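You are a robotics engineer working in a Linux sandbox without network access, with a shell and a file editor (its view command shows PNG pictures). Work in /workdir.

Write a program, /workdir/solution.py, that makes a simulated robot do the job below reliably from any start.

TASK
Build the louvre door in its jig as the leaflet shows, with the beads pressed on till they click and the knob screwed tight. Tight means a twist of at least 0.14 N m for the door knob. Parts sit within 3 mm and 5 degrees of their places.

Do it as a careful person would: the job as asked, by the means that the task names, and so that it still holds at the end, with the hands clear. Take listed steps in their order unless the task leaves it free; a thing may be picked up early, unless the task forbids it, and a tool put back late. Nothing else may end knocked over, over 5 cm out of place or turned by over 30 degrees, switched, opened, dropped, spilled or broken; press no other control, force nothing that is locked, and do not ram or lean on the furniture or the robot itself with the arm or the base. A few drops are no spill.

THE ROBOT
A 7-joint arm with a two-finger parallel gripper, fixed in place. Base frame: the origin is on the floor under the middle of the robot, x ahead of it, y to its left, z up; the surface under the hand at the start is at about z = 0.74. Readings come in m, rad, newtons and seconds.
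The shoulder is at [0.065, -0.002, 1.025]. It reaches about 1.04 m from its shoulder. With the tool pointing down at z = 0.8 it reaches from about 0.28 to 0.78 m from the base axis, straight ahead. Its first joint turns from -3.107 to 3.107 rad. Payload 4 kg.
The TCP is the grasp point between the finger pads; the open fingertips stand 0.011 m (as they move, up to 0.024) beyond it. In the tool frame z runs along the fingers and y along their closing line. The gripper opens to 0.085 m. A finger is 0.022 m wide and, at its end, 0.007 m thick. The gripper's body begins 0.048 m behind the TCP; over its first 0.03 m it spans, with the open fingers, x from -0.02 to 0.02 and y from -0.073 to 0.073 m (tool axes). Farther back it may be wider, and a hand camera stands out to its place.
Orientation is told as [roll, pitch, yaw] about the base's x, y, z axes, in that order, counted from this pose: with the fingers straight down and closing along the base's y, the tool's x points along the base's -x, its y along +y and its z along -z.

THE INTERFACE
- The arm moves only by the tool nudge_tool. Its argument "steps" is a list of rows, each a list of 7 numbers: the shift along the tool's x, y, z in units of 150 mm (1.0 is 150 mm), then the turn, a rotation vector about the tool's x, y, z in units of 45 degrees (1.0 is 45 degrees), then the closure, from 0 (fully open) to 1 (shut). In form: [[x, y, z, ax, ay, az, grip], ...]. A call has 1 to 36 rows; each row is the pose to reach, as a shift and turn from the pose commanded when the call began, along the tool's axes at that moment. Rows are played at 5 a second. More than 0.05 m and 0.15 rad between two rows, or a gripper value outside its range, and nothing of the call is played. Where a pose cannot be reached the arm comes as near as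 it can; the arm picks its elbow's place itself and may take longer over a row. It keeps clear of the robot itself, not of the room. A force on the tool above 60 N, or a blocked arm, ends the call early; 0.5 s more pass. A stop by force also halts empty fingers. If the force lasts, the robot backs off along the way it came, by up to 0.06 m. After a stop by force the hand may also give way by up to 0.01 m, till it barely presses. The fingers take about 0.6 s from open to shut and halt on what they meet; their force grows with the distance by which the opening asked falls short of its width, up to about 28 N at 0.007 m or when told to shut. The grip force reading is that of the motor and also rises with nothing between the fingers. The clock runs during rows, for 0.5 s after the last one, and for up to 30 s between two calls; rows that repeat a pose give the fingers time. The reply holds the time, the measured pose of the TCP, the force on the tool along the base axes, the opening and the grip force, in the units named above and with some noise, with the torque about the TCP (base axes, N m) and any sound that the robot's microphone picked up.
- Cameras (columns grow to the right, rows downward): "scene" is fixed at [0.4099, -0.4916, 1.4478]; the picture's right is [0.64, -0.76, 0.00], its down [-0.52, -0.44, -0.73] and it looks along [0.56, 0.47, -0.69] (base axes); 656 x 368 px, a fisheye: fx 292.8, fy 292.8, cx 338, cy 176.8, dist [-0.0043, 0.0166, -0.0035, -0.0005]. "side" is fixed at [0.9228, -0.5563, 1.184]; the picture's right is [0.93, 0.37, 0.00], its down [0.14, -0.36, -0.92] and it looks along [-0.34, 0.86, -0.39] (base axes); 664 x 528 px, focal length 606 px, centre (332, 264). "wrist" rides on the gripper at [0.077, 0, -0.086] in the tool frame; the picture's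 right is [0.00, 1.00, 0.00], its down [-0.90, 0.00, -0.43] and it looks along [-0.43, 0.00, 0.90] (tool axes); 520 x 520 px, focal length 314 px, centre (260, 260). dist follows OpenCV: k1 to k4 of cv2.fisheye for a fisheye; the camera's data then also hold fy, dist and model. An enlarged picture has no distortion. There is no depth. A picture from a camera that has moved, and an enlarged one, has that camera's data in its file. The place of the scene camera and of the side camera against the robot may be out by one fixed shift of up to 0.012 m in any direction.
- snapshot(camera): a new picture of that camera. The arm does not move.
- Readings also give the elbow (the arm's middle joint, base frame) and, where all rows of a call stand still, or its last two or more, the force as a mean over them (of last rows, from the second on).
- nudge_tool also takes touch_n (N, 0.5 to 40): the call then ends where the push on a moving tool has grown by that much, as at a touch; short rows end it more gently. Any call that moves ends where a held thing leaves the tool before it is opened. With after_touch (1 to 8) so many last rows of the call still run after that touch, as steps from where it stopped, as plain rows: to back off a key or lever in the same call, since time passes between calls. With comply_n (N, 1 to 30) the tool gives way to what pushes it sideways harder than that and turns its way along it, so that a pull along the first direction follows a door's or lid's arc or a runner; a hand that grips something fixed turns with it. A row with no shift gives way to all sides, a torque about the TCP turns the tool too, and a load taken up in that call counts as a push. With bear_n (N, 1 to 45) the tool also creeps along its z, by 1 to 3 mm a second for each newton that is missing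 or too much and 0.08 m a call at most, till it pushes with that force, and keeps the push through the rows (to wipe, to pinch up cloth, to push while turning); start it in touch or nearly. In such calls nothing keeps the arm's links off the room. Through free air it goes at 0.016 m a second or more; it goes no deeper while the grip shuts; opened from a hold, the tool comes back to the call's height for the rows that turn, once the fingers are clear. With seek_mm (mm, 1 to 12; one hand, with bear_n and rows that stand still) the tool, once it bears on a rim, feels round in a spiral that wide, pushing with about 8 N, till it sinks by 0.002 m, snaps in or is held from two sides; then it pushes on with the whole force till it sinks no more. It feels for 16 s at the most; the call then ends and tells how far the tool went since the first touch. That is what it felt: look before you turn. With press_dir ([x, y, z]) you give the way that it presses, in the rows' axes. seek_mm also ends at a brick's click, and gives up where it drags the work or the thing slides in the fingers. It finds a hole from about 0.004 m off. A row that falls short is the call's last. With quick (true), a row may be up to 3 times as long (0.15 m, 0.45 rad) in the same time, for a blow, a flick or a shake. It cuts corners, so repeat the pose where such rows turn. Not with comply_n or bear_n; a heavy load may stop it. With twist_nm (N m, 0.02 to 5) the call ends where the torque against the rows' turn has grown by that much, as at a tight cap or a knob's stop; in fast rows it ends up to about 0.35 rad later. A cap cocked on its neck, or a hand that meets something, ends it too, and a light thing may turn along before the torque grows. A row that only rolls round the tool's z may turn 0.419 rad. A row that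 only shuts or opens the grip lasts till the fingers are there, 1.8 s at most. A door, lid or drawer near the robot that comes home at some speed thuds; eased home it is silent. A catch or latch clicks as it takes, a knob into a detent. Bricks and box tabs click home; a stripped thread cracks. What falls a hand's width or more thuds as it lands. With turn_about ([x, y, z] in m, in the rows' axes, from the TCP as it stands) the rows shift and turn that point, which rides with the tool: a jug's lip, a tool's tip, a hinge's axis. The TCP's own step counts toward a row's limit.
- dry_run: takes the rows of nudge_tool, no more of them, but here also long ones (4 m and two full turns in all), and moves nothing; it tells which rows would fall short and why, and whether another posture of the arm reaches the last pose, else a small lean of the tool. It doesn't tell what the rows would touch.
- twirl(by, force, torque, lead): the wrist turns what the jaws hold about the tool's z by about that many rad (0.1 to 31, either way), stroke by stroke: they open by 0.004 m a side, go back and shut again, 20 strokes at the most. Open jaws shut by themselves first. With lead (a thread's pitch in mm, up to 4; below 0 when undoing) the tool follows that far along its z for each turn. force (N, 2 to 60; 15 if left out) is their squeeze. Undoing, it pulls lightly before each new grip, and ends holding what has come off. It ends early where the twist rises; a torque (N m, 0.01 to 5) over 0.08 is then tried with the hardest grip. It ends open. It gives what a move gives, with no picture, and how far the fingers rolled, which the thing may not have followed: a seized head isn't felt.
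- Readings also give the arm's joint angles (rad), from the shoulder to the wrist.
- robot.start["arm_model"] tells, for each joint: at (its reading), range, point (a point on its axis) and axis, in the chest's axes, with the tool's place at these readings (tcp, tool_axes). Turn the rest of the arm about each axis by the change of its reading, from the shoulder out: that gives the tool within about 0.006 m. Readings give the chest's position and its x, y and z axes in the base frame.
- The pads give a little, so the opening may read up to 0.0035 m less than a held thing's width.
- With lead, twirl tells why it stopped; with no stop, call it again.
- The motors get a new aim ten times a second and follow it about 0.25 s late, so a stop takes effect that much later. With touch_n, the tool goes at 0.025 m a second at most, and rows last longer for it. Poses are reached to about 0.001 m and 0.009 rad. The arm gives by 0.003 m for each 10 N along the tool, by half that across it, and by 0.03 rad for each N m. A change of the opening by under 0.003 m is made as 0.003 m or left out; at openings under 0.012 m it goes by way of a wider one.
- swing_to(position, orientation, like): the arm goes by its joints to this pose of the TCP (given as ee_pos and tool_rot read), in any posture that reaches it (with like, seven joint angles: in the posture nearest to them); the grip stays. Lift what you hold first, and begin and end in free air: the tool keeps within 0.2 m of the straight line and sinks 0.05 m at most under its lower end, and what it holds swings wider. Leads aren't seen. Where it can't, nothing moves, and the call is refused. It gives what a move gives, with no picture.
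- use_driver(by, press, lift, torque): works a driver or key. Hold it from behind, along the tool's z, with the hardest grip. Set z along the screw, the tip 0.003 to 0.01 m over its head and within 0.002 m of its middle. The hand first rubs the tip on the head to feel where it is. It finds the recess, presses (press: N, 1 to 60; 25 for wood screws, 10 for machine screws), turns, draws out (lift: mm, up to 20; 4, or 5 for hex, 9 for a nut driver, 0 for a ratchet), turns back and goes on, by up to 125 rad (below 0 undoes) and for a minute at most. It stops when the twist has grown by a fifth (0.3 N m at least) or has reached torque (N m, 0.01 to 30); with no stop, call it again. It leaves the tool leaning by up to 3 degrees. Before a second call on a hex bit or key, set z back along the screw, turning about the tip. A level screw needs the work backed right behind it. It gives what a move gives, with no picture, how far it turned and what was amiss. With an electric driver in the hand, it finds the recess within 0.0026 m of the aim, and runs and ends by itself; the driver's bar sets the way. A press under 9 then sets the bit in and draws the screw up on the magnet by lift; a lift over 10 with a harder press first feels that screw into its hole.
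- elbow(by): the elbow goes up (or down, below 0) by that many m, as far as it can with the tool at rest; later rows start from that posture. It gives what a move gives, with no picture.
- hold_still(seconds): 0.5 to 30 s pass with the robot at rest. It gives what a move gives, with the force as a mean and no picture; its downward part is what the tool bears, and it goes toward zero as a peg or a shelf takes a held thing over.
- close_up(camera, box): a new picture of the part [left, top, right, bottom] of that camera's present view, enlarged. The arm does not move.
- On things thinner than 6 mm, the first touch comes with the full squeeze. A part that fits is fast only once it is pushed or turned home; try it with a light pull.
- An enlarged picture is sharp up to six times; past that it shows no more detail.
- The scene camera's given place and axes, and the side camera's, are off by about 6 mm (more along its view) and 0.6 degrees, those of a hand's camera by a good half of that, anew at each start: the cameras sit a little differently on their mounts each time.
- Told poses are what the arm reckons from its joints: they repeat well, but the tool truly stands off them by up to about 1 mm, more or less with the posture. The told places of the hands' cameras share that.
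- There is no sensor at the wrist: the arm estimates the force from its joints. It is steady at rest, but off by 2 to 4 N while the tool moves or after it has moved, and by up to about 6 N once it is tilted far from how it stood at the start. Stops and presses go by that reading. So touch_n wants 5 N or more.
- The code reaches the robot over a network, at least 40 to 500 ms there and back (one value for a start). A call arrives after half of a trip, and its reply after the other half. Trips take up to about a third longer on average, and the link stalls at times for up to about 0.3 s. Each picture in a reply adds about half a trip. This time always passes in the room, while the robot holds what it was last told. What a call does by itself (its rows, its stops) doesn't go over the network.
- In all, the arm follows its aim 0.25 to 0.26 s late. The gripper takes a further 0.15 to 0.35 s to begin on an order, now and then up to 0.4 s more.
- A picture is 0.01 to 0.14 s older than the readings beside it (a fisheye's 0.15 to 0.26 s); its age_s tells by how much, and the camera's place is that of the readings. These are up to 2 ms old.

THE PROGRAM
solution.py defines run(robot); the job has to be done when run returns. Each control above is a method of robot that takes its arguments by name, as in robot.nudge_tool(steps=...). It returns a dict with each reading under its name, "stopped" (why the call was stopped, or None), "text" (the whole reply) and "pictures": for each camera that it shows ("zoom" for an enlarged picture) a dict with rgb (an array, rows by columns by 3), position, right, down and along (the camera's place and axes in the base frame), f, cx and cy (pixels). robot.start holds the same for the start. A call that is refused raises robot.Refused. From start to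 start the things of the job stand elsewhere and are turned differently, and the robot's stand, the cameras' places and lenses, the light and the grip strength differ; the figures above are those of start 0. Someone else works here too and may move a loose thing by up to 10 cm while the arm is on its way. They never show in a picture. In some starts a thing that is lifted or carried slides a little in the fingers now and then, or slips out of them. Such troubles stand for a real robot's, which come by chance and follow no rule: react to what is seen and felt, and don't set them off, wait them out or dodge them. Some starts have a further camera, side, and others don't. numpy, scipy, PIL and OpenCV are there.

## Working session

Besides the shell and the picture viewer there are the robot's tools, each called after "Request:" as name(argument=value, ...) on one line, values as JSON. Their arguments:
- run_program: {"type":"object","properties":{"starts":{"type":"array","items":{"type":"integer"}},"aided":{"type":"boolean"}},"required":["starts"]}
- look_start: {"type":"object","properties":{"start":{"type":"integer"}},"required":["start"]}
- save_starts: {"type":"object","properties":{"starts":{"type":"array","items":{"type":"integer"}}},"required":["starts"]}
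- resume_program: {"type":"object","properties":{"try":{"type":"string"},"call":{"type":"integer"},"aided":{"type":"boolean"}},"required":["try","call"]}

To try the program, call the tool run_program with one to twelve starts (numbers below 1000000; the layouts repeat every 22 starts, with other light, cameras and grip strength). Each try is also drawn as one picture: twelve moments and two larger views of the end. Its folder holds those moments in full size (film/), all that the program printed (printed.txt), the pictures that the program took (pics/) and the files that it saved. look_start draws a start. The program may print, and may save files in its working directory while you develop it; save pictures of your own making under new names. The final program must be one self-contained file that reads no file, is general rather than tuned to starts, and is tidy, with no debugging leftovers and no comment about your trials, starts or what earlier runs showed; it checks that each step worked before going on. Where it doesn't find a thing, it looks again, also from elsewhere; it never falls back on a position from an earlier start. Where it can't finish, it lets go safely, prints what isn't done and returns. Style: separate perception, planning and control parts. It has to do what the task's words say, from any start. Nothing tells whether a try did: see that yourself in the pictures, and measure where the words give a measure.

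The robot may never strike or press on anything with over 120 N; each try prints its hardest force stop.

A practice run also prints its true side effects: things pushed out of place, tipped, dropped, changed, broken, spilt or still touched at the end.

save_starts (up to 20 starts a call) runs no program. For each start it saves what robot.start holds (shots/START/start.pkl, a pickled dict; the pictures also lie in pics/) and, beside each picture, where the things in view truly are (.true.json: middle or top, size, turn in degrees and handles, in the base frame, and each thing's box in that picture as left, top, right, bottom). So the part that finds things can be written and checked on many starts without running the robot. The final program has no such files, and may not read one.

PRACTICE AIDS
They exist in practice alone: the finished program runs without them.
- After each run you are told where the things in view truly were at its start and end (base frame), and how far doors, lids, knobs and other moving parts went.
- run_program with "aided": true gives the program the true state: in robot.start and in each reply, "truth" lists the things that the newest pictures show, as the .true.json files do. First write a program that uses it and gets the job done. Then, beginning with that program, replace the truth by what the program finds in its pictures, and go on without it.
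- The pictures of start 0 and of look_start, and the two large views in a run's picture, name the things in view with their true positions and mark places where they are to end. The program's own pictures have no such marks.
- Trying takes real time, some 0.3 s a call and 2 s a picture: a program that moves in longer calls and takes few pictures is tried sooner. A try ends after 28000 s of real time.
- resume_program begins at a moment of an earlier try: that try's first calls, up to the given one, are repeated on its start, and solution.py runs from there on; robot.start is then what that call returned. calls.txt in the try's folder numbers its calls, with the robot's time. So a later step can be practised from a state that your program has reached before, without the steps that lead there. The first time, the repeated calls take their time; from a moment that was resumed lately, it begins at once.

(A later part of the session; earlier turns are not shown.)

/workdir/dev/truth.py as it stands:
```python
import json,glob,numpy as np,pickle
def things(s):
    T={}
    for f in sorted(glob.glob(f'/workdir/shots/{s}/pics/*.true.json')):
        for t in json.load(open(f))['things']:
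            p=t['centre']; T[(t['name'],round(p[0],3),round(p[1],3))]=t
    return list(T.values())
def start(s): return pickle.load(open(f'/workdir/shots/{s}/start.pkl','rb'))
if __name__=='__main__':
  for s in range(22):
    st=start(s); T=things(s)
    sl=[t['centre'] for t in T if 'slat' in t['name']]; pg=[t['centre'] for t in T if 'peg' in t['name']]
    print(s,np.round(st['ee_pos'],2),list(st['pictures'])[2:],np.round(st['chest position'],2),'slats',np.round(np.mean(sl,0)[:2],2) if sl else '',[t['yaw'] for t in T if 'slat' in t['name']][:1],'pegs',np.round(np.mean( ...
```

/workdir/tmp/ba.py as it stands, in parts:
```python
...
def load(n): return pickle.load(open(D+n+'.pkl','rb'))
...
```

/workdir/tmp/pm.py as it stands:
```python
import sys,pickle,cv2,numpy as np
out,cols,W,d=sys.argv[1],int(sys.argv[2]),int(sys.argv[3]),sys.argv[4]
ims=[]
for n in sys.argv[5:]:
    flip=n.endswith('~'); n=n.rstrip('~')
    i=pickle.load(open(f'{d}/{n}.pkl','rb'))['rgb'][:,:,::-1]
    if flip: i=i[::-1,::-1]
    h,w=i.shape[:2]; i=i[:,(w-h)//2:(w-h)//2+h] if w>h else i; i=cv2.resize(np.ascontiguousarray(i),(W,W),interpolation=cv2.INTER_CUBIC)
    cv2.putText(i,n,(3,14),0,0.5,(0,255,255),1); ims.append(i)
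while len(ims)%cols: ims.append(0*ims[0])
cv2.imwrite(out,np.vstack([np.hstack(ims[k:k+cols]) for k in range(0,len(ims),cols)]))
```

Request:
run_program(starts=[0,1], aided=true)

```text
start 0: the program ran to its end; ended at 47 s after 32 calls; force stops 0; side effects: none; picture: runs/008_start0/film.png
truly, at the start (base frame, m): knob stile middle [0.353, 0.497, 0.761], turned 46.0 degrees; plain stile middle [0.311, 0.555, 0.755], turned 42.0 degrees; door rail middle [0.985, 0.164, 0.755], turned 101.0 degrees; door rail middle [0.16, 0.702, 0.755], turned -37.0 degrees; walnut peg middle [0.289, 0.682, 0.767], turned -135.0 degrees; walnut peg middle [0.315, 0.657, 0.767], turned -135.0 degrees; walnut peg middle [0.315, 0.708, 0.767], turned -135.0 degrees; walnut peg middle [0.34, 0.682, 0.767], turned -135.0 degrees; louvre slat middle [0.623, 0.07, 0.77], turned -45.0 degrees; louvre slat middle [0.641, 0.052, 0.77], turned -45.0 degrees; louvre slat middle [0.66, 0.033, 0.77], turned -45.0 degrees; louvre slat middle [0.678, 0.015, 0.77], turned -45.0 degrees; louvre slat middle [0.697, -0.003, 0.77], turned -45.0 degrees; louvre slat middle [0.715, -0.022, 0.77], turned -45.0 degrees; louvre slat middle [0.733, -0.04, 0.77], turned -45.0 degrees; louvre slat middle [0.752, -0.059, 0.77], turned -45.0 degrees
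truly, at the end (base frame, m): knob stile middle [0.353, 0.497, 0.761], turned 46.0 degrees; plain stile middle [0.311, 0.555, 0.755], turned 42.0 degrees; door rail middle [0.985, 0.164, 0.755], turned 101.0 degrees; door rail middle [0.16, 0.702, 0.755], turned -37.0 degrees; walnut peg middle [0.289, 0.682, 0.767], turned -135.0 degrees; walnut peg middle [0.315, 0.657, 0.767], turned -135.0 degrees; walnut peg middle [0.315, 0.708, 0.767], turned -135.0 degrees; walnut peg middle [0.34, 0.682, 0.767], turned -135.0 degrees; louvre slat middle [0.623, 0.07, 0.77], turned -45.0 degrees; louvre slat middle [0.641, 0.052, 0.77], turned -45.0 degrees; louvre slat middle [0.66, 0.033, 0.77], turned -45.0 degrees; louvre slat middle [0.678, 0.015, 0.77], turned -45.0 degrees; louvre slat middle [0.697, -0.003, 0.77], turned -45.0 degrees; louvre slat middle [0.715, -0.022, 0.77], turned -45.0 degrees; louvre slat middle [0.733, -0.04, 0.77], turned -45.0 degrees; louvre slat middle [0.752, -0.059, 0.77], turned -45.0 degrees
[1.368, 0.204, 0.269, 1.396, -0.058, 1.55, 0.066]
[1.368, 0.204, 0.269, 1.396, -0.058, 1.55, 0.066] chest axes: [[1.0, 0.0, 0.0], [0.0, 1.0, 0.0], [0.0, 0.0, 1.0]]
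-70 400 [-0.4 -0.3 -0.1] [-0.407, 0.323, 1.206, 1.319, -0.305, 1.696, 0.333] 12.3
-42 400 [ 0.2 -0.1  0.3] [0.01, 0.284, 1.058, 1.316, -0.248, 1.677, 0.269] 14.7
-14 400 [ 0.1 -0.1 -0.3] [0.386, 0.251, 0.876, 1.312, -0.195, 1.667, 0.211] 17.1
14 400 [ 0.2 -0.6 -0.2] [0.744, 0.225, 0.672, 1.309, -0.136, 1.655, 0.147] 19.5
42 400 [ 0.1 -0.4  0. ] [1.086, 0.211, 0.475, 1.304, -0.096, 1.651, 0.101] 21.9
70 400 [ 0.6 -0.5  0.4] [1.381, 0.204, 0.215, 1.295, -0.042, 1.646, 0.047] 24.3
98 400 [-0.  -0.6  0.3] [1.332, 0.244, -0.518, 1.278, 0.124, 1.651, -0.119] 27.7
98 640 [ 0.2 -0.3 -0.1] [1.422, 0.463, -0.489, 1.176, 0.3, 1.033, -0.19] 30.3
70 640 [ 0.5 -0.6 -0.3] [1.012, 0.442, -0.349, 1.185, 0.213, 1.016, -0.131] 33.0
42 640 [ 0.5 -0.2  0.3] [0.607, 0.435, -0.204, 1.173, 0.119, 1.026, -0.068] 35.8
14 640 [-0.1 -1.1 -0.3] [0.206, 0.422, -0.052, 1.182, 0.023, 1.018, -0.01] 38.6
-14 640 [ 0.  -0.5  0. ] [-0.187, 0.417, 0.103, 1.19, -0.066, 1.012, 0.049] 41.5
-42 640 [ 0.1 -0.6  0.4] [-0.585, 0.422, 0.258, 1.189, -0.162, 1.025, 0.112] 44.2
-70 640 [-0.2 -0.6  0.6] [-0.977, 0.429, 0.415, 1.194, -0.246, 1.035, 0.162] 47.0

start 1: the program ran to its end; ended at 53 s after 31 calls; force stops 0; side effects: none; picture: runs/008_start1/film.png
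truly, at the start (base frame, m): knob stile middle [0.487, 0.099, 0.761], turned -4.0 degrees; plain stile middle [0.508, 0.179, 0.755], turned -2.0 degrees; door rail middle [0.664, -0.518, 0.755], turned -173.0 degrees; door rail middle [0.521, 0.35, 0.755], turned -84.0 degrees; walnut peg middle [0.587, 0.278, 0.767], turned 180.0 degrees; walnut peg middle [0.587, 0.242, 0.767], turned 180.0 degrees; walnut peg middle [0.623, 0.278, 0.767], turned 180.0 degrees; walnut peg middle [0.623, 0.242, 0.767], turned 180.0 degrees; louvre slat middle [0.39, -0.391, 0.77], turned -90.0 degrees; louvre slat middle [0.39, -0.417, 0.77], turned -90.0 degrees; louvre slat middle [0.39, -0.443, 0.77], turned -90.0 degrees; louvre slat middle [0.39, -0.469, 0.77], turned -90.0 degrees; louvre slat middle [0.39, -0.495, 0.77], turned -90.0 degrees; louvre slat middle [0.39, -0.521, 0.77], turned -90.0 degrees; louvre slat middle [0.39, -0.547, 0.77], turned -90.0 degrees; louvre slat middle [0.39, -0.573, 0.77], turned -90.0 degrees
truly, at the end (base frame, m): knob stile middle [0.487, 0.099, 0.761], turned -4.0 degrees; plain stile middle [0.508, 0.179, 0.755], turned -2.0 degrees; door rail middle [0.664, -0.518, 0.755], turned -173.0 degrees; door rail middle [0.521, 0.35, 0.755], turned -84.0 degrees; walnut peg middle [0.587, 0.278, 0.767], turned 180.0 degrees; walnut peg middle [0.587, 0.242, 0.767], turned 180.0 degrees; walnut peg middle [0.623, 0.278, 0.767], turned 180.0 degrees; walnut peg middle [0.623, 0.242, 0.767], turned 180.0 degrees; louvre slat middle [0.39, -0.391, 0.77], turned -90.0 degrees; louvre slat middle [0.39, -0.417, 0.77], turned -90.0 degrees; louvre slat middle [0.39, -0.443, 0.77], turned -90.0 degrees; louvre slat middle [0.39, -0.469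, 0.77], turned -90.0 degrees; louvre slat middle [0.39, -0.495, 0.77], turned -90.0 degrees; louvre slat middle [0.39, -0.521, 0.77], turned -90.0 degrees; louvre slat middle [0.39, -0.547, 0.77], turned -90.0 degrees; louvre slat middle [0.39, -0.573, 0.77], turned -90.0 degrees
[-0.213, 0.199, 0.19, 1.396, -0.04, 1.546, 0.044]
[-0.213, 0.201, 0.19, 1.396, -0.04, 1.546, 0.044] chest axes: [[1.0, 0.0, 0.0], [0.0, 1.0, 0.0], [0.0, 0.0, 1.0]]
-70 400 [-0.2  0.8  0.4] [-0.784, 0.215, 0.586, 1.311, -0.119, 1.649, 0.127] 11.1
-42 400 [0.2 0.9 0.4] [-0.457, 0.206, 0.365, 1.3, -0.072, 1.648, 0.075] 14.0
-14 400 [-0.1  0.7  0. ] [-0.14, 0.202, 0.14, 1.297, -0.026, 1.644, 0.033] 17.1
14 400 [-0.5  0.6 -0.3] [0.18, 0.209, -0.086, 1.29, 0.019, 1.642, -0.014] 20.0
42 400 [-0.8  0.3 -0.6] [0.503, 0.225, -0.305, 1.281, 0.065, 1.648, -0.059] 22.9
70 400 [-0.9  0.1 -0.7] [0.845, 0.246, -0.517, 1.278, 0.122, 1.651, -0.117] 25.9
98 400 [-0.9  0.1 -0.8] [1.033, 0.351, -1.03, 1.267, 0.302, 1.684, -0.29] 29.5
98 640 [-0.3  0.  -1. ] [1.229, 0.562, -0.915, 1.162, 0.616, 1.117, -0.374] 32.6
70 640 [-0.7 -0.  -0.5] [0.778, 0.532, -0.817, 1.168, 0.541, 1.091, -0.33] 35.9
42 640 [-0.2  0.6 -0.2] [0.342, 0.504, -0.702, 1.168, 0.454, 1.068, -0.278] 39.2
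14 640 [-0.2  0.5 -0.6] [-0.105, 0.483, -0.611, 1.176, 0.389, 1.045, -0.237] 42.6
-14 640 [ 0.  -0.1  0.2] [-0.52, 0.463, -0.471, 1.171, 0.29, 1.038, -0.175] 45.9
-42 640 [0.2 0.3 0.5] [-0.929, 0.443, -0.325, 1.173, 0.194, 1.028, -0.12] 49.2
-70 640 [0.  0.  0.6] [-1.328, 0.426, -0.175, 1.183, 0.103, 1.012, -0.063] 52.5
```

```bash
cd /workdir && cat > tmp/mos0.py <<'E'
import pickle,sys,numpy as np,cv2
def mosaic(pics,z=755,res=2):
    xs=np.arange(-400,1300,res); ys=np.arange(-950,1200,res); X,Y=np.meshgrid(xs,ys); P=np.dstack([X,Y,X*0+z]).astype(np.float32)
    out=np.zeros(X.shape+(3,),np.uint8); best=np.full(X.shape,-1.)
    for p in pics:
        d=P-p['position'].astype(np.float32)*1000; c=d@np.c_[p['right'],p['down'],p['along']].astype(np.float32)
        u=p['f']*c[...,0]/c[...,2]+p['cx']; v=p['f']*c[...,1]/c[...,2]+p['cy']
        ok=(c[...,2]>0)&(u>1)&(u<519)&(v>1)&((v<295)|((abs(u-260)<95)&(v<450)))
        w=-d[...,2]/np.linalg.norm(d,axis=2)*ok
        im=cv2.remap(p['rgb'],(u-.5).astype(np.float32),(v-.5).astype(np.float32),cv2.INTER_LINEAR); m=ok&(w>best); out[m]=im[m]; best[m]=w[m]
    return out[::-1,:,::-1]
if __name__=='__main__':
    cv2.imwrite('tmp/a.png',np.hstack([mosaic(pickle.load(open(d+'/survey.pkl','rb'))) for d in sys.argv[1:]]))
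E
python3 tmp/mos0.py runs/008_start0 runs/008_start1
```

```text
(no output)
```

View /workdir/tmp/a.png

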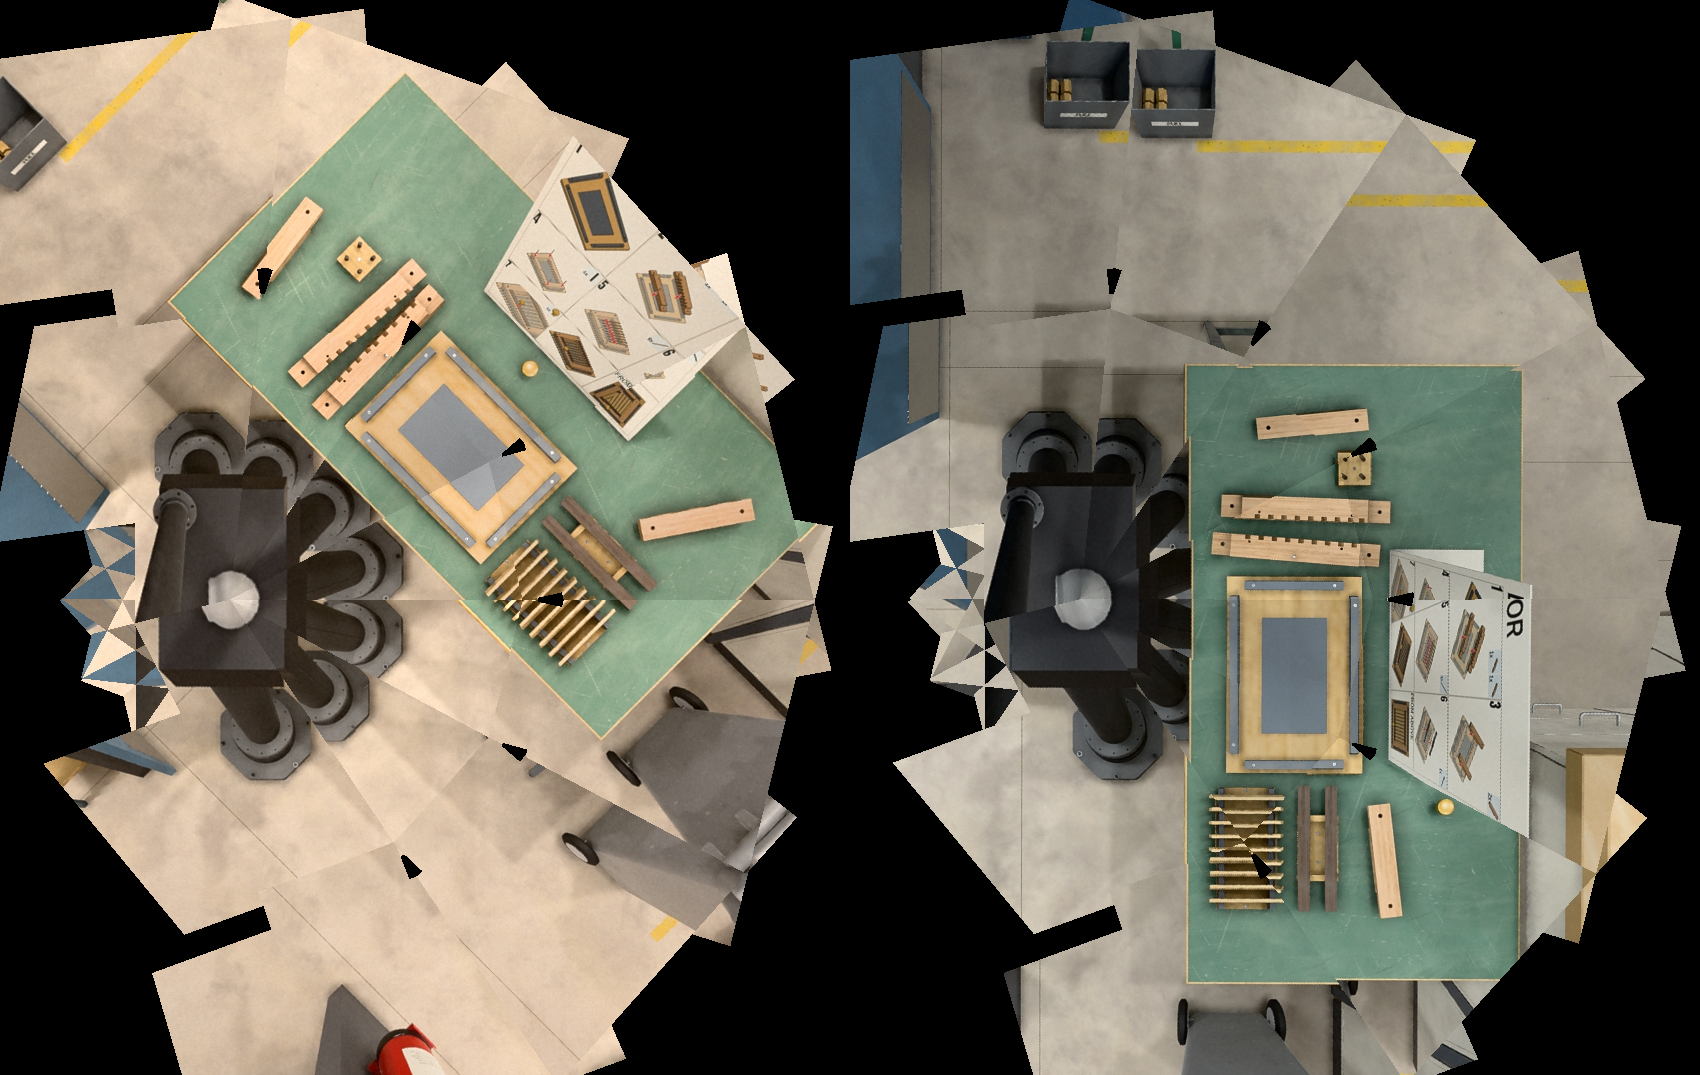

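```bash
cd /workdir && python3 tmp/pm.py tmp/a.png 4 480 runs/006_start1 k0 k1 k2 k4 k6 b1 b5 b8 && python3 tmp/pm.py tmp/b.png 4 480 runs/005_start1 peg0 peg20 slat slat20 bead1 bead2 rail s10_1
```

```text
(no output)
```

View /workdir/tmp/a.png

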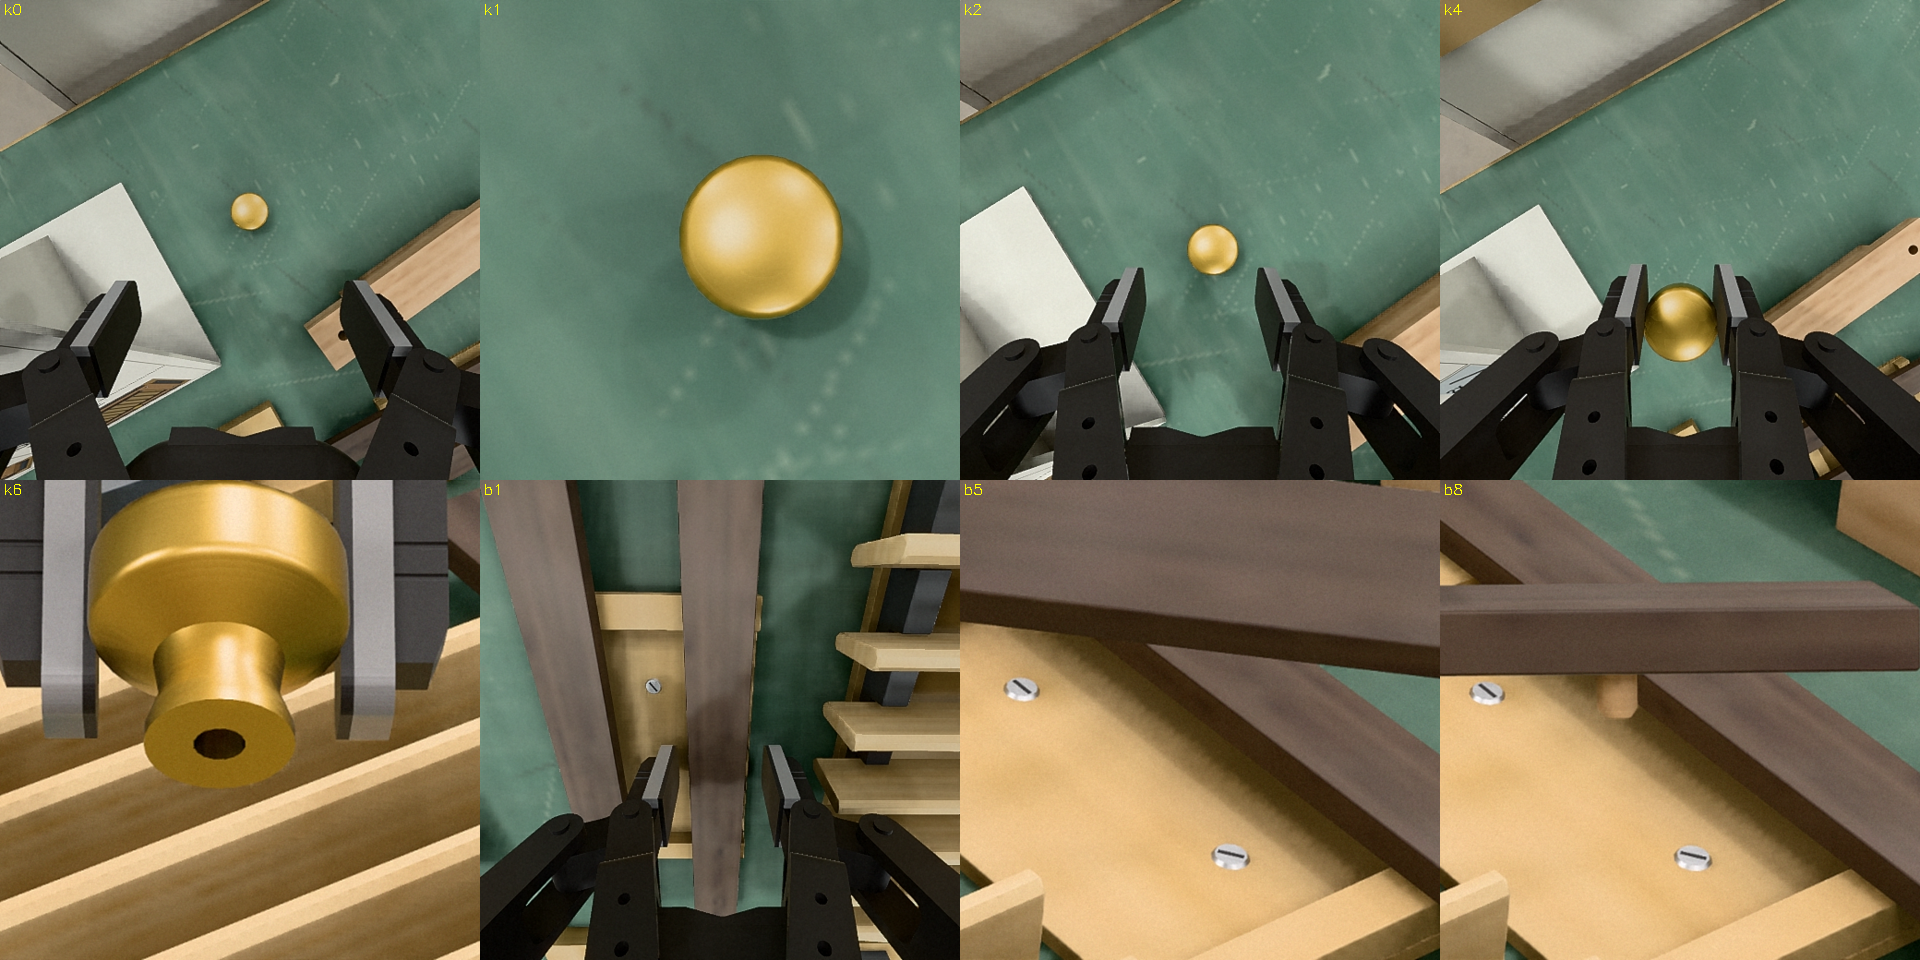

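View /workdir/tmp/b.png

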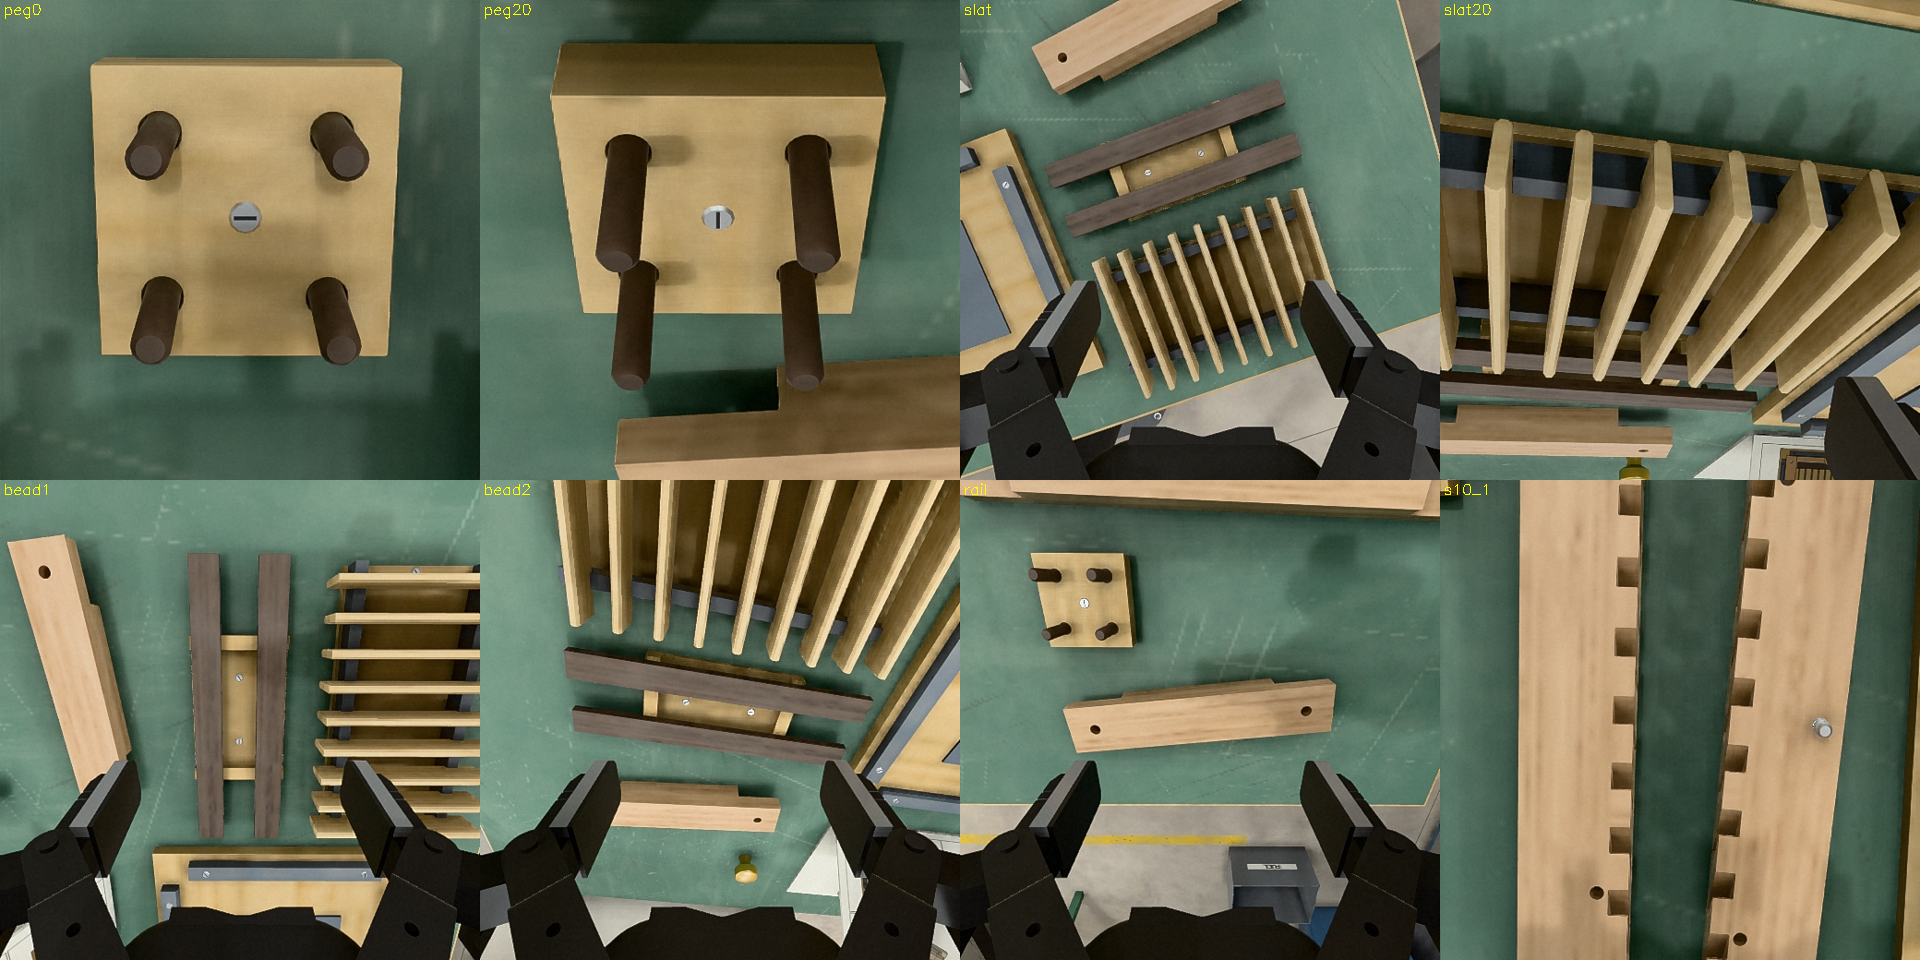

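```bash
cd /workdir && cat > tmp/col.py <<'E'
import sys; sys.path.insert(0,'dev')
from truth import *
import cv2
np.set_printoptions(precision=2,suppress=True,linewidth=200)
from scipy.spatial.transform import Rotation as Rot
def feat(c):
    l=np.log(np.asarray(c,float)+6); return np.stack([l[...,0]-l[...,1],l[...,2]-l[...,1],l[...,1]],-1)
for s in list(range(26)):
    st=start(s); p=st['pictures']['wrist']; T=things(s); rgb=cv2.GaussianBlur(p['rgb'],(3,3),0)
    sl=sorted([t for t in T if 'slat' in t['name']],key=lambda t:-t['centre'][1])
    if not sl: continue
    yaw=sl[0]['yaw']+90; R=Rot.from_euler('z',yaw,degrees=True).as_matrix(); J=np.array(sl[0]['centre'])+R@[0.095,0.241,0]; J[2]=0
    def at(P):
        c=(np.atleast_2d(P)-p['position'])@np.c_[p['right'],p['down'],p['along']]; uv=(p['f']*c[:,:2]/c[:,2:]+260).astype(int)
        ok=(uv.min(1)>2)&(uv[:,0]<518)&((uv[:,1]<295)|((abs(uv[:,0]-260)<90)&(uv[:,1]<450)))
        return np.median(feat(rgb[uv[ok,1],uv[ok,0]]),0) if ok.any() else np.full(3,np.nan)
    f=feat(rgb); g=(f[...,0]<-0.08)&(f[...,1]<-0.02)&(f[...,2]>4); t=np.median(f[g],0)
    L=lambda pts:[J+R@q for q in pts]
    o=dict(steel=at(L([(x,y,.755) for x in(-.04,0,.04) for y in (-.08,0,.08)])),ply=at(L([(x,y,.752) for x in(-.088,.088) for y in (-.08,0,.08)])),
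      stile=at([np.array(k['centre'][:2]+[.77])+R@[d,0,0] for k in T if 'stile' in k['name'] for d in(-.06,-.04,.04,.06)]),slat=at([np.array(k['centre'][:2]+[.785]) for k in sl]),
      bead=at(L([(0.046+x,-0.345+y,.773) for x in(-.027,.027) for y in (-.08,0,.08)])),floor=at(L([(-0.3,y,.752) for y in (-.3,-0.2,0.2,.3)])))
    print(s,t,' '.join(f'{k}{v-t}' for k,v in o.items() if not np.isnan(v[0])))
for d in ('runs/008_start0','runs/008_start1'):
    for p in pickle.load(open(d+'/survey.pkl','rb')):
        f=feat(p['rgb']); g=(f[...,0]<-0.08)&(f[...,1]<-0.02)&(f[...,2]>4)
        if g.sum()>3000: print(np.median(f[g],0),end='')
    print()
E
python3 tmp/col.py
```

```text
0 [-0.15 -0.18  5.09] steel[0.15 0.2  0.01] ply[ 0.37 -0.14  0.21] stile[ 0.37 -0.03  0.19] floor[ 0.3  -0.06 -1.  ]
1 [-0.27 -0.15  4.67] steel[0.18 0.22 0.1 ] ply[ 0.43 -0.23  0.41] stile[ 0.45 -0.11  0.41] bead[ 0.4   0.02 -0.1 ]
2 [-0.29 -0.11  4.84] steel[0.18 0.21 0.04] ply[ 0.44 -0.22  0.36] stile[ 0.45 -0.1   0.41]
3 [-0.21 -0.1   5.02] steel[ 0.16  0.21 -0.03] ply[ 0.4  -0.21  0.32] stile[ 0.41 -0.08  0.34]
4 [-0.28 -0.15  4.77] steel[0.16 0.22 0.01] ply[ 0.42 -0.24  0.3 ] stile[ 0.45 -0.13  0.25]
5 [-0.17 -0.17  5.08] steel[ 0.14  0.19 -0.04] ply[ 0.39 -0.19  0.24] slat[ 0.31 -0.07  0.33] bead[ 0.01 -0.12 -0.21] floor[0.29 0.05 0.15]
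6 [-0.24 -0.09  5.14] steel[0.16 0.19 0.02] ply[ 0.38 -0.19  0.22] slat[ 0.41 -0.31 -0.43] bead[ 0.29  0.01 -0.23] floor[0.29 0.04 0.2 ]
7 [-0.17 -0.22  4.9 ] steel[0.15 0.22 0.02] ply[ 0.4  -0.22  0.38] stile[ 0.42 -0.08  0.35]
8 [-0.23 -0.17  4.92] steel[ 0.17  0.2  -0.01] ply[ 0.42 -0.22  0.28] slat[ 0.34 -0.1   0.46] bead[ 0.38  0.04 -0.27] floor[0.31 0.06 0.27]
9 [-0.2  -0.14  5.  ] steel[ 0.15  0.2  -0.05] ply[ 0.4  -0.25  0.26] stile[ 0.41 -0.11  0.26] floor[ 0.38 -0.11 -1.03]
10 [-0.22 -0.12  4.95] steel[0.17 0.21 0.03] ply[ 0.41 -0.2   0.37] stile[ 0.44 -0.1   0.3 ] bead[ 0.41  0.01 -0.35]
11 [-0.21 -0.18  5.16] steel[ 0.15  0.19 -0.03] ply[ 0.38 -0.21  0.18] stile[ 0.38 -0.06  0.2 ] floor[ 0.31 -0.07 -0.63]
12 [-0.26 -0.15  5.01] steel[ 0.16  0.2  -0.03] ply[ 0.39 -0.2   0.23] slat[ 0.35 -0.11  0.29] bead[ 0.36  0.02 -0.28] floor[0.3  0.05 0.21]
13 [-0.2  -0.13  5.14] steel[0.13 0.19 0.01] ply[ 0.38 -0.2   0.24] stile[ 0.38 -0.07  0.24]
14 [-0.2  -0.11  5.04] ply[ 0.4  -0.22  0.15] slat[ 0.37 -0.17  0.01] bead[-0.02 -0.01 -0.01] floor[ 0.26  0.08 -0.28]
15 [-0.3  -0.11  4.92] steel[0.17 0.21 0.01] ply[ 0.43 -0.24  0.36] stile[ 0.46 -0.13  0.35]
16 [-0.24 -0.14  4.9 ] steel[ 0.17  0.2  -0.04] ply[ 0.42 -0.24  0.31] slat[ 0.35 -0.11  0.47] bead[ 0.27  0.01 -0.22] floor[0.31 0.06 0.25]
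17 [-0.25 -0.15  5.01] slat[ 0.44 -0.49 -0.57] floor[0.29 0.04 0.08]
18 [-0.2  -0.13  5.36] steel[ 0.15  0.2  -0.01] ply[ 0.2  -0.14  0.2 ] slat[ 0.26 -0.13  0.12] bead[0.01 0.   0.  ] floor[0.23 0.05 0.17]
19 [-0.24 -0.15  4.81] steel[ 0.15  0.21 -0.09] ply[ 0.4  -0.21  0.31] slat[ 0.36 -0.11  0.31] bead[-0.02 -0.01 -0.04] floor[0.31 0.05 0.25]
20 [-0.29 -0.08  4.94] steel[0.17 0.2  0.02] ply[ 0.41 -0.21  0.3 ] slat[ 0.36 -0.11  0.28] bead[ 0.38  0.03 -0.25]
21 [-0.24 -0.11  4.87] steel[ 0.17  0.21 -0.03] ply[ 0.43 -0.24  0.36] stile[ 0.43 -0.08  0.39]
22 [-0.21 -0.16  4.89] steel[0.17 0.22 0.05] ply[ 0.41 -0.22  0.38] stile[ 0.44 -0.12  0.29] bead[ 0.36 -0.   -0.31]
23 [-0.22 -0.16  5.  ] steel[0.17 0.21 0.05] ply[ 0.39 -0.22  0.39] slat[ 0.39 -0.19  0.29] bead[ 0.4   0.01 -0.21]
24 [-0.24 -0.19  4.78] steel[0.16 0.23 0.03] ply[ 0.41 -0.22  0.41] stile[ 0.44 -0.1   0.35]
25 [-0.23 -0.15  5.09] steel[0.16 0.2  0.04] ply[ 0.4  -0.2   0.26] slat[ 0.32 -0.1   0.38] bead[ 0.18  0.02 -0.28] floor[0.3  0.05 0.17]
[-0.15 -0.18  5.15][-0.16 -0.19  5.21][-0.16 -0.19  5.21][-0.17 -0.2   5.09][-0.16 -0.2   5.04][-0.16 -0.19  5.14][-0.15 -0.19  5.11][-0.15 -0.19  5.13][-0.16 -0.19  5.14][-0.17 -0.2   5.06][-0.17 -0.19  5.06][-0.16 -0.19  5.18][-0.16 -0.18  5.21]
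[-0.26 -0.15  4.84][-0.27 -0.15  4.77][-0.27 -0.15  4.74][-0.27 -0.15  4.86][-0.26 -0.14  4.75][-0.25 -0.13  4.83][-0.24 -0.13  4.85][-0.25 -0.13  4.94][-0.25 -0.14  4.86][-0.26 -0.14  4.82][-0.27 -0.15  4.76][-0.26 -0.14  4.96][-0.25 -0.14  4.97]
```

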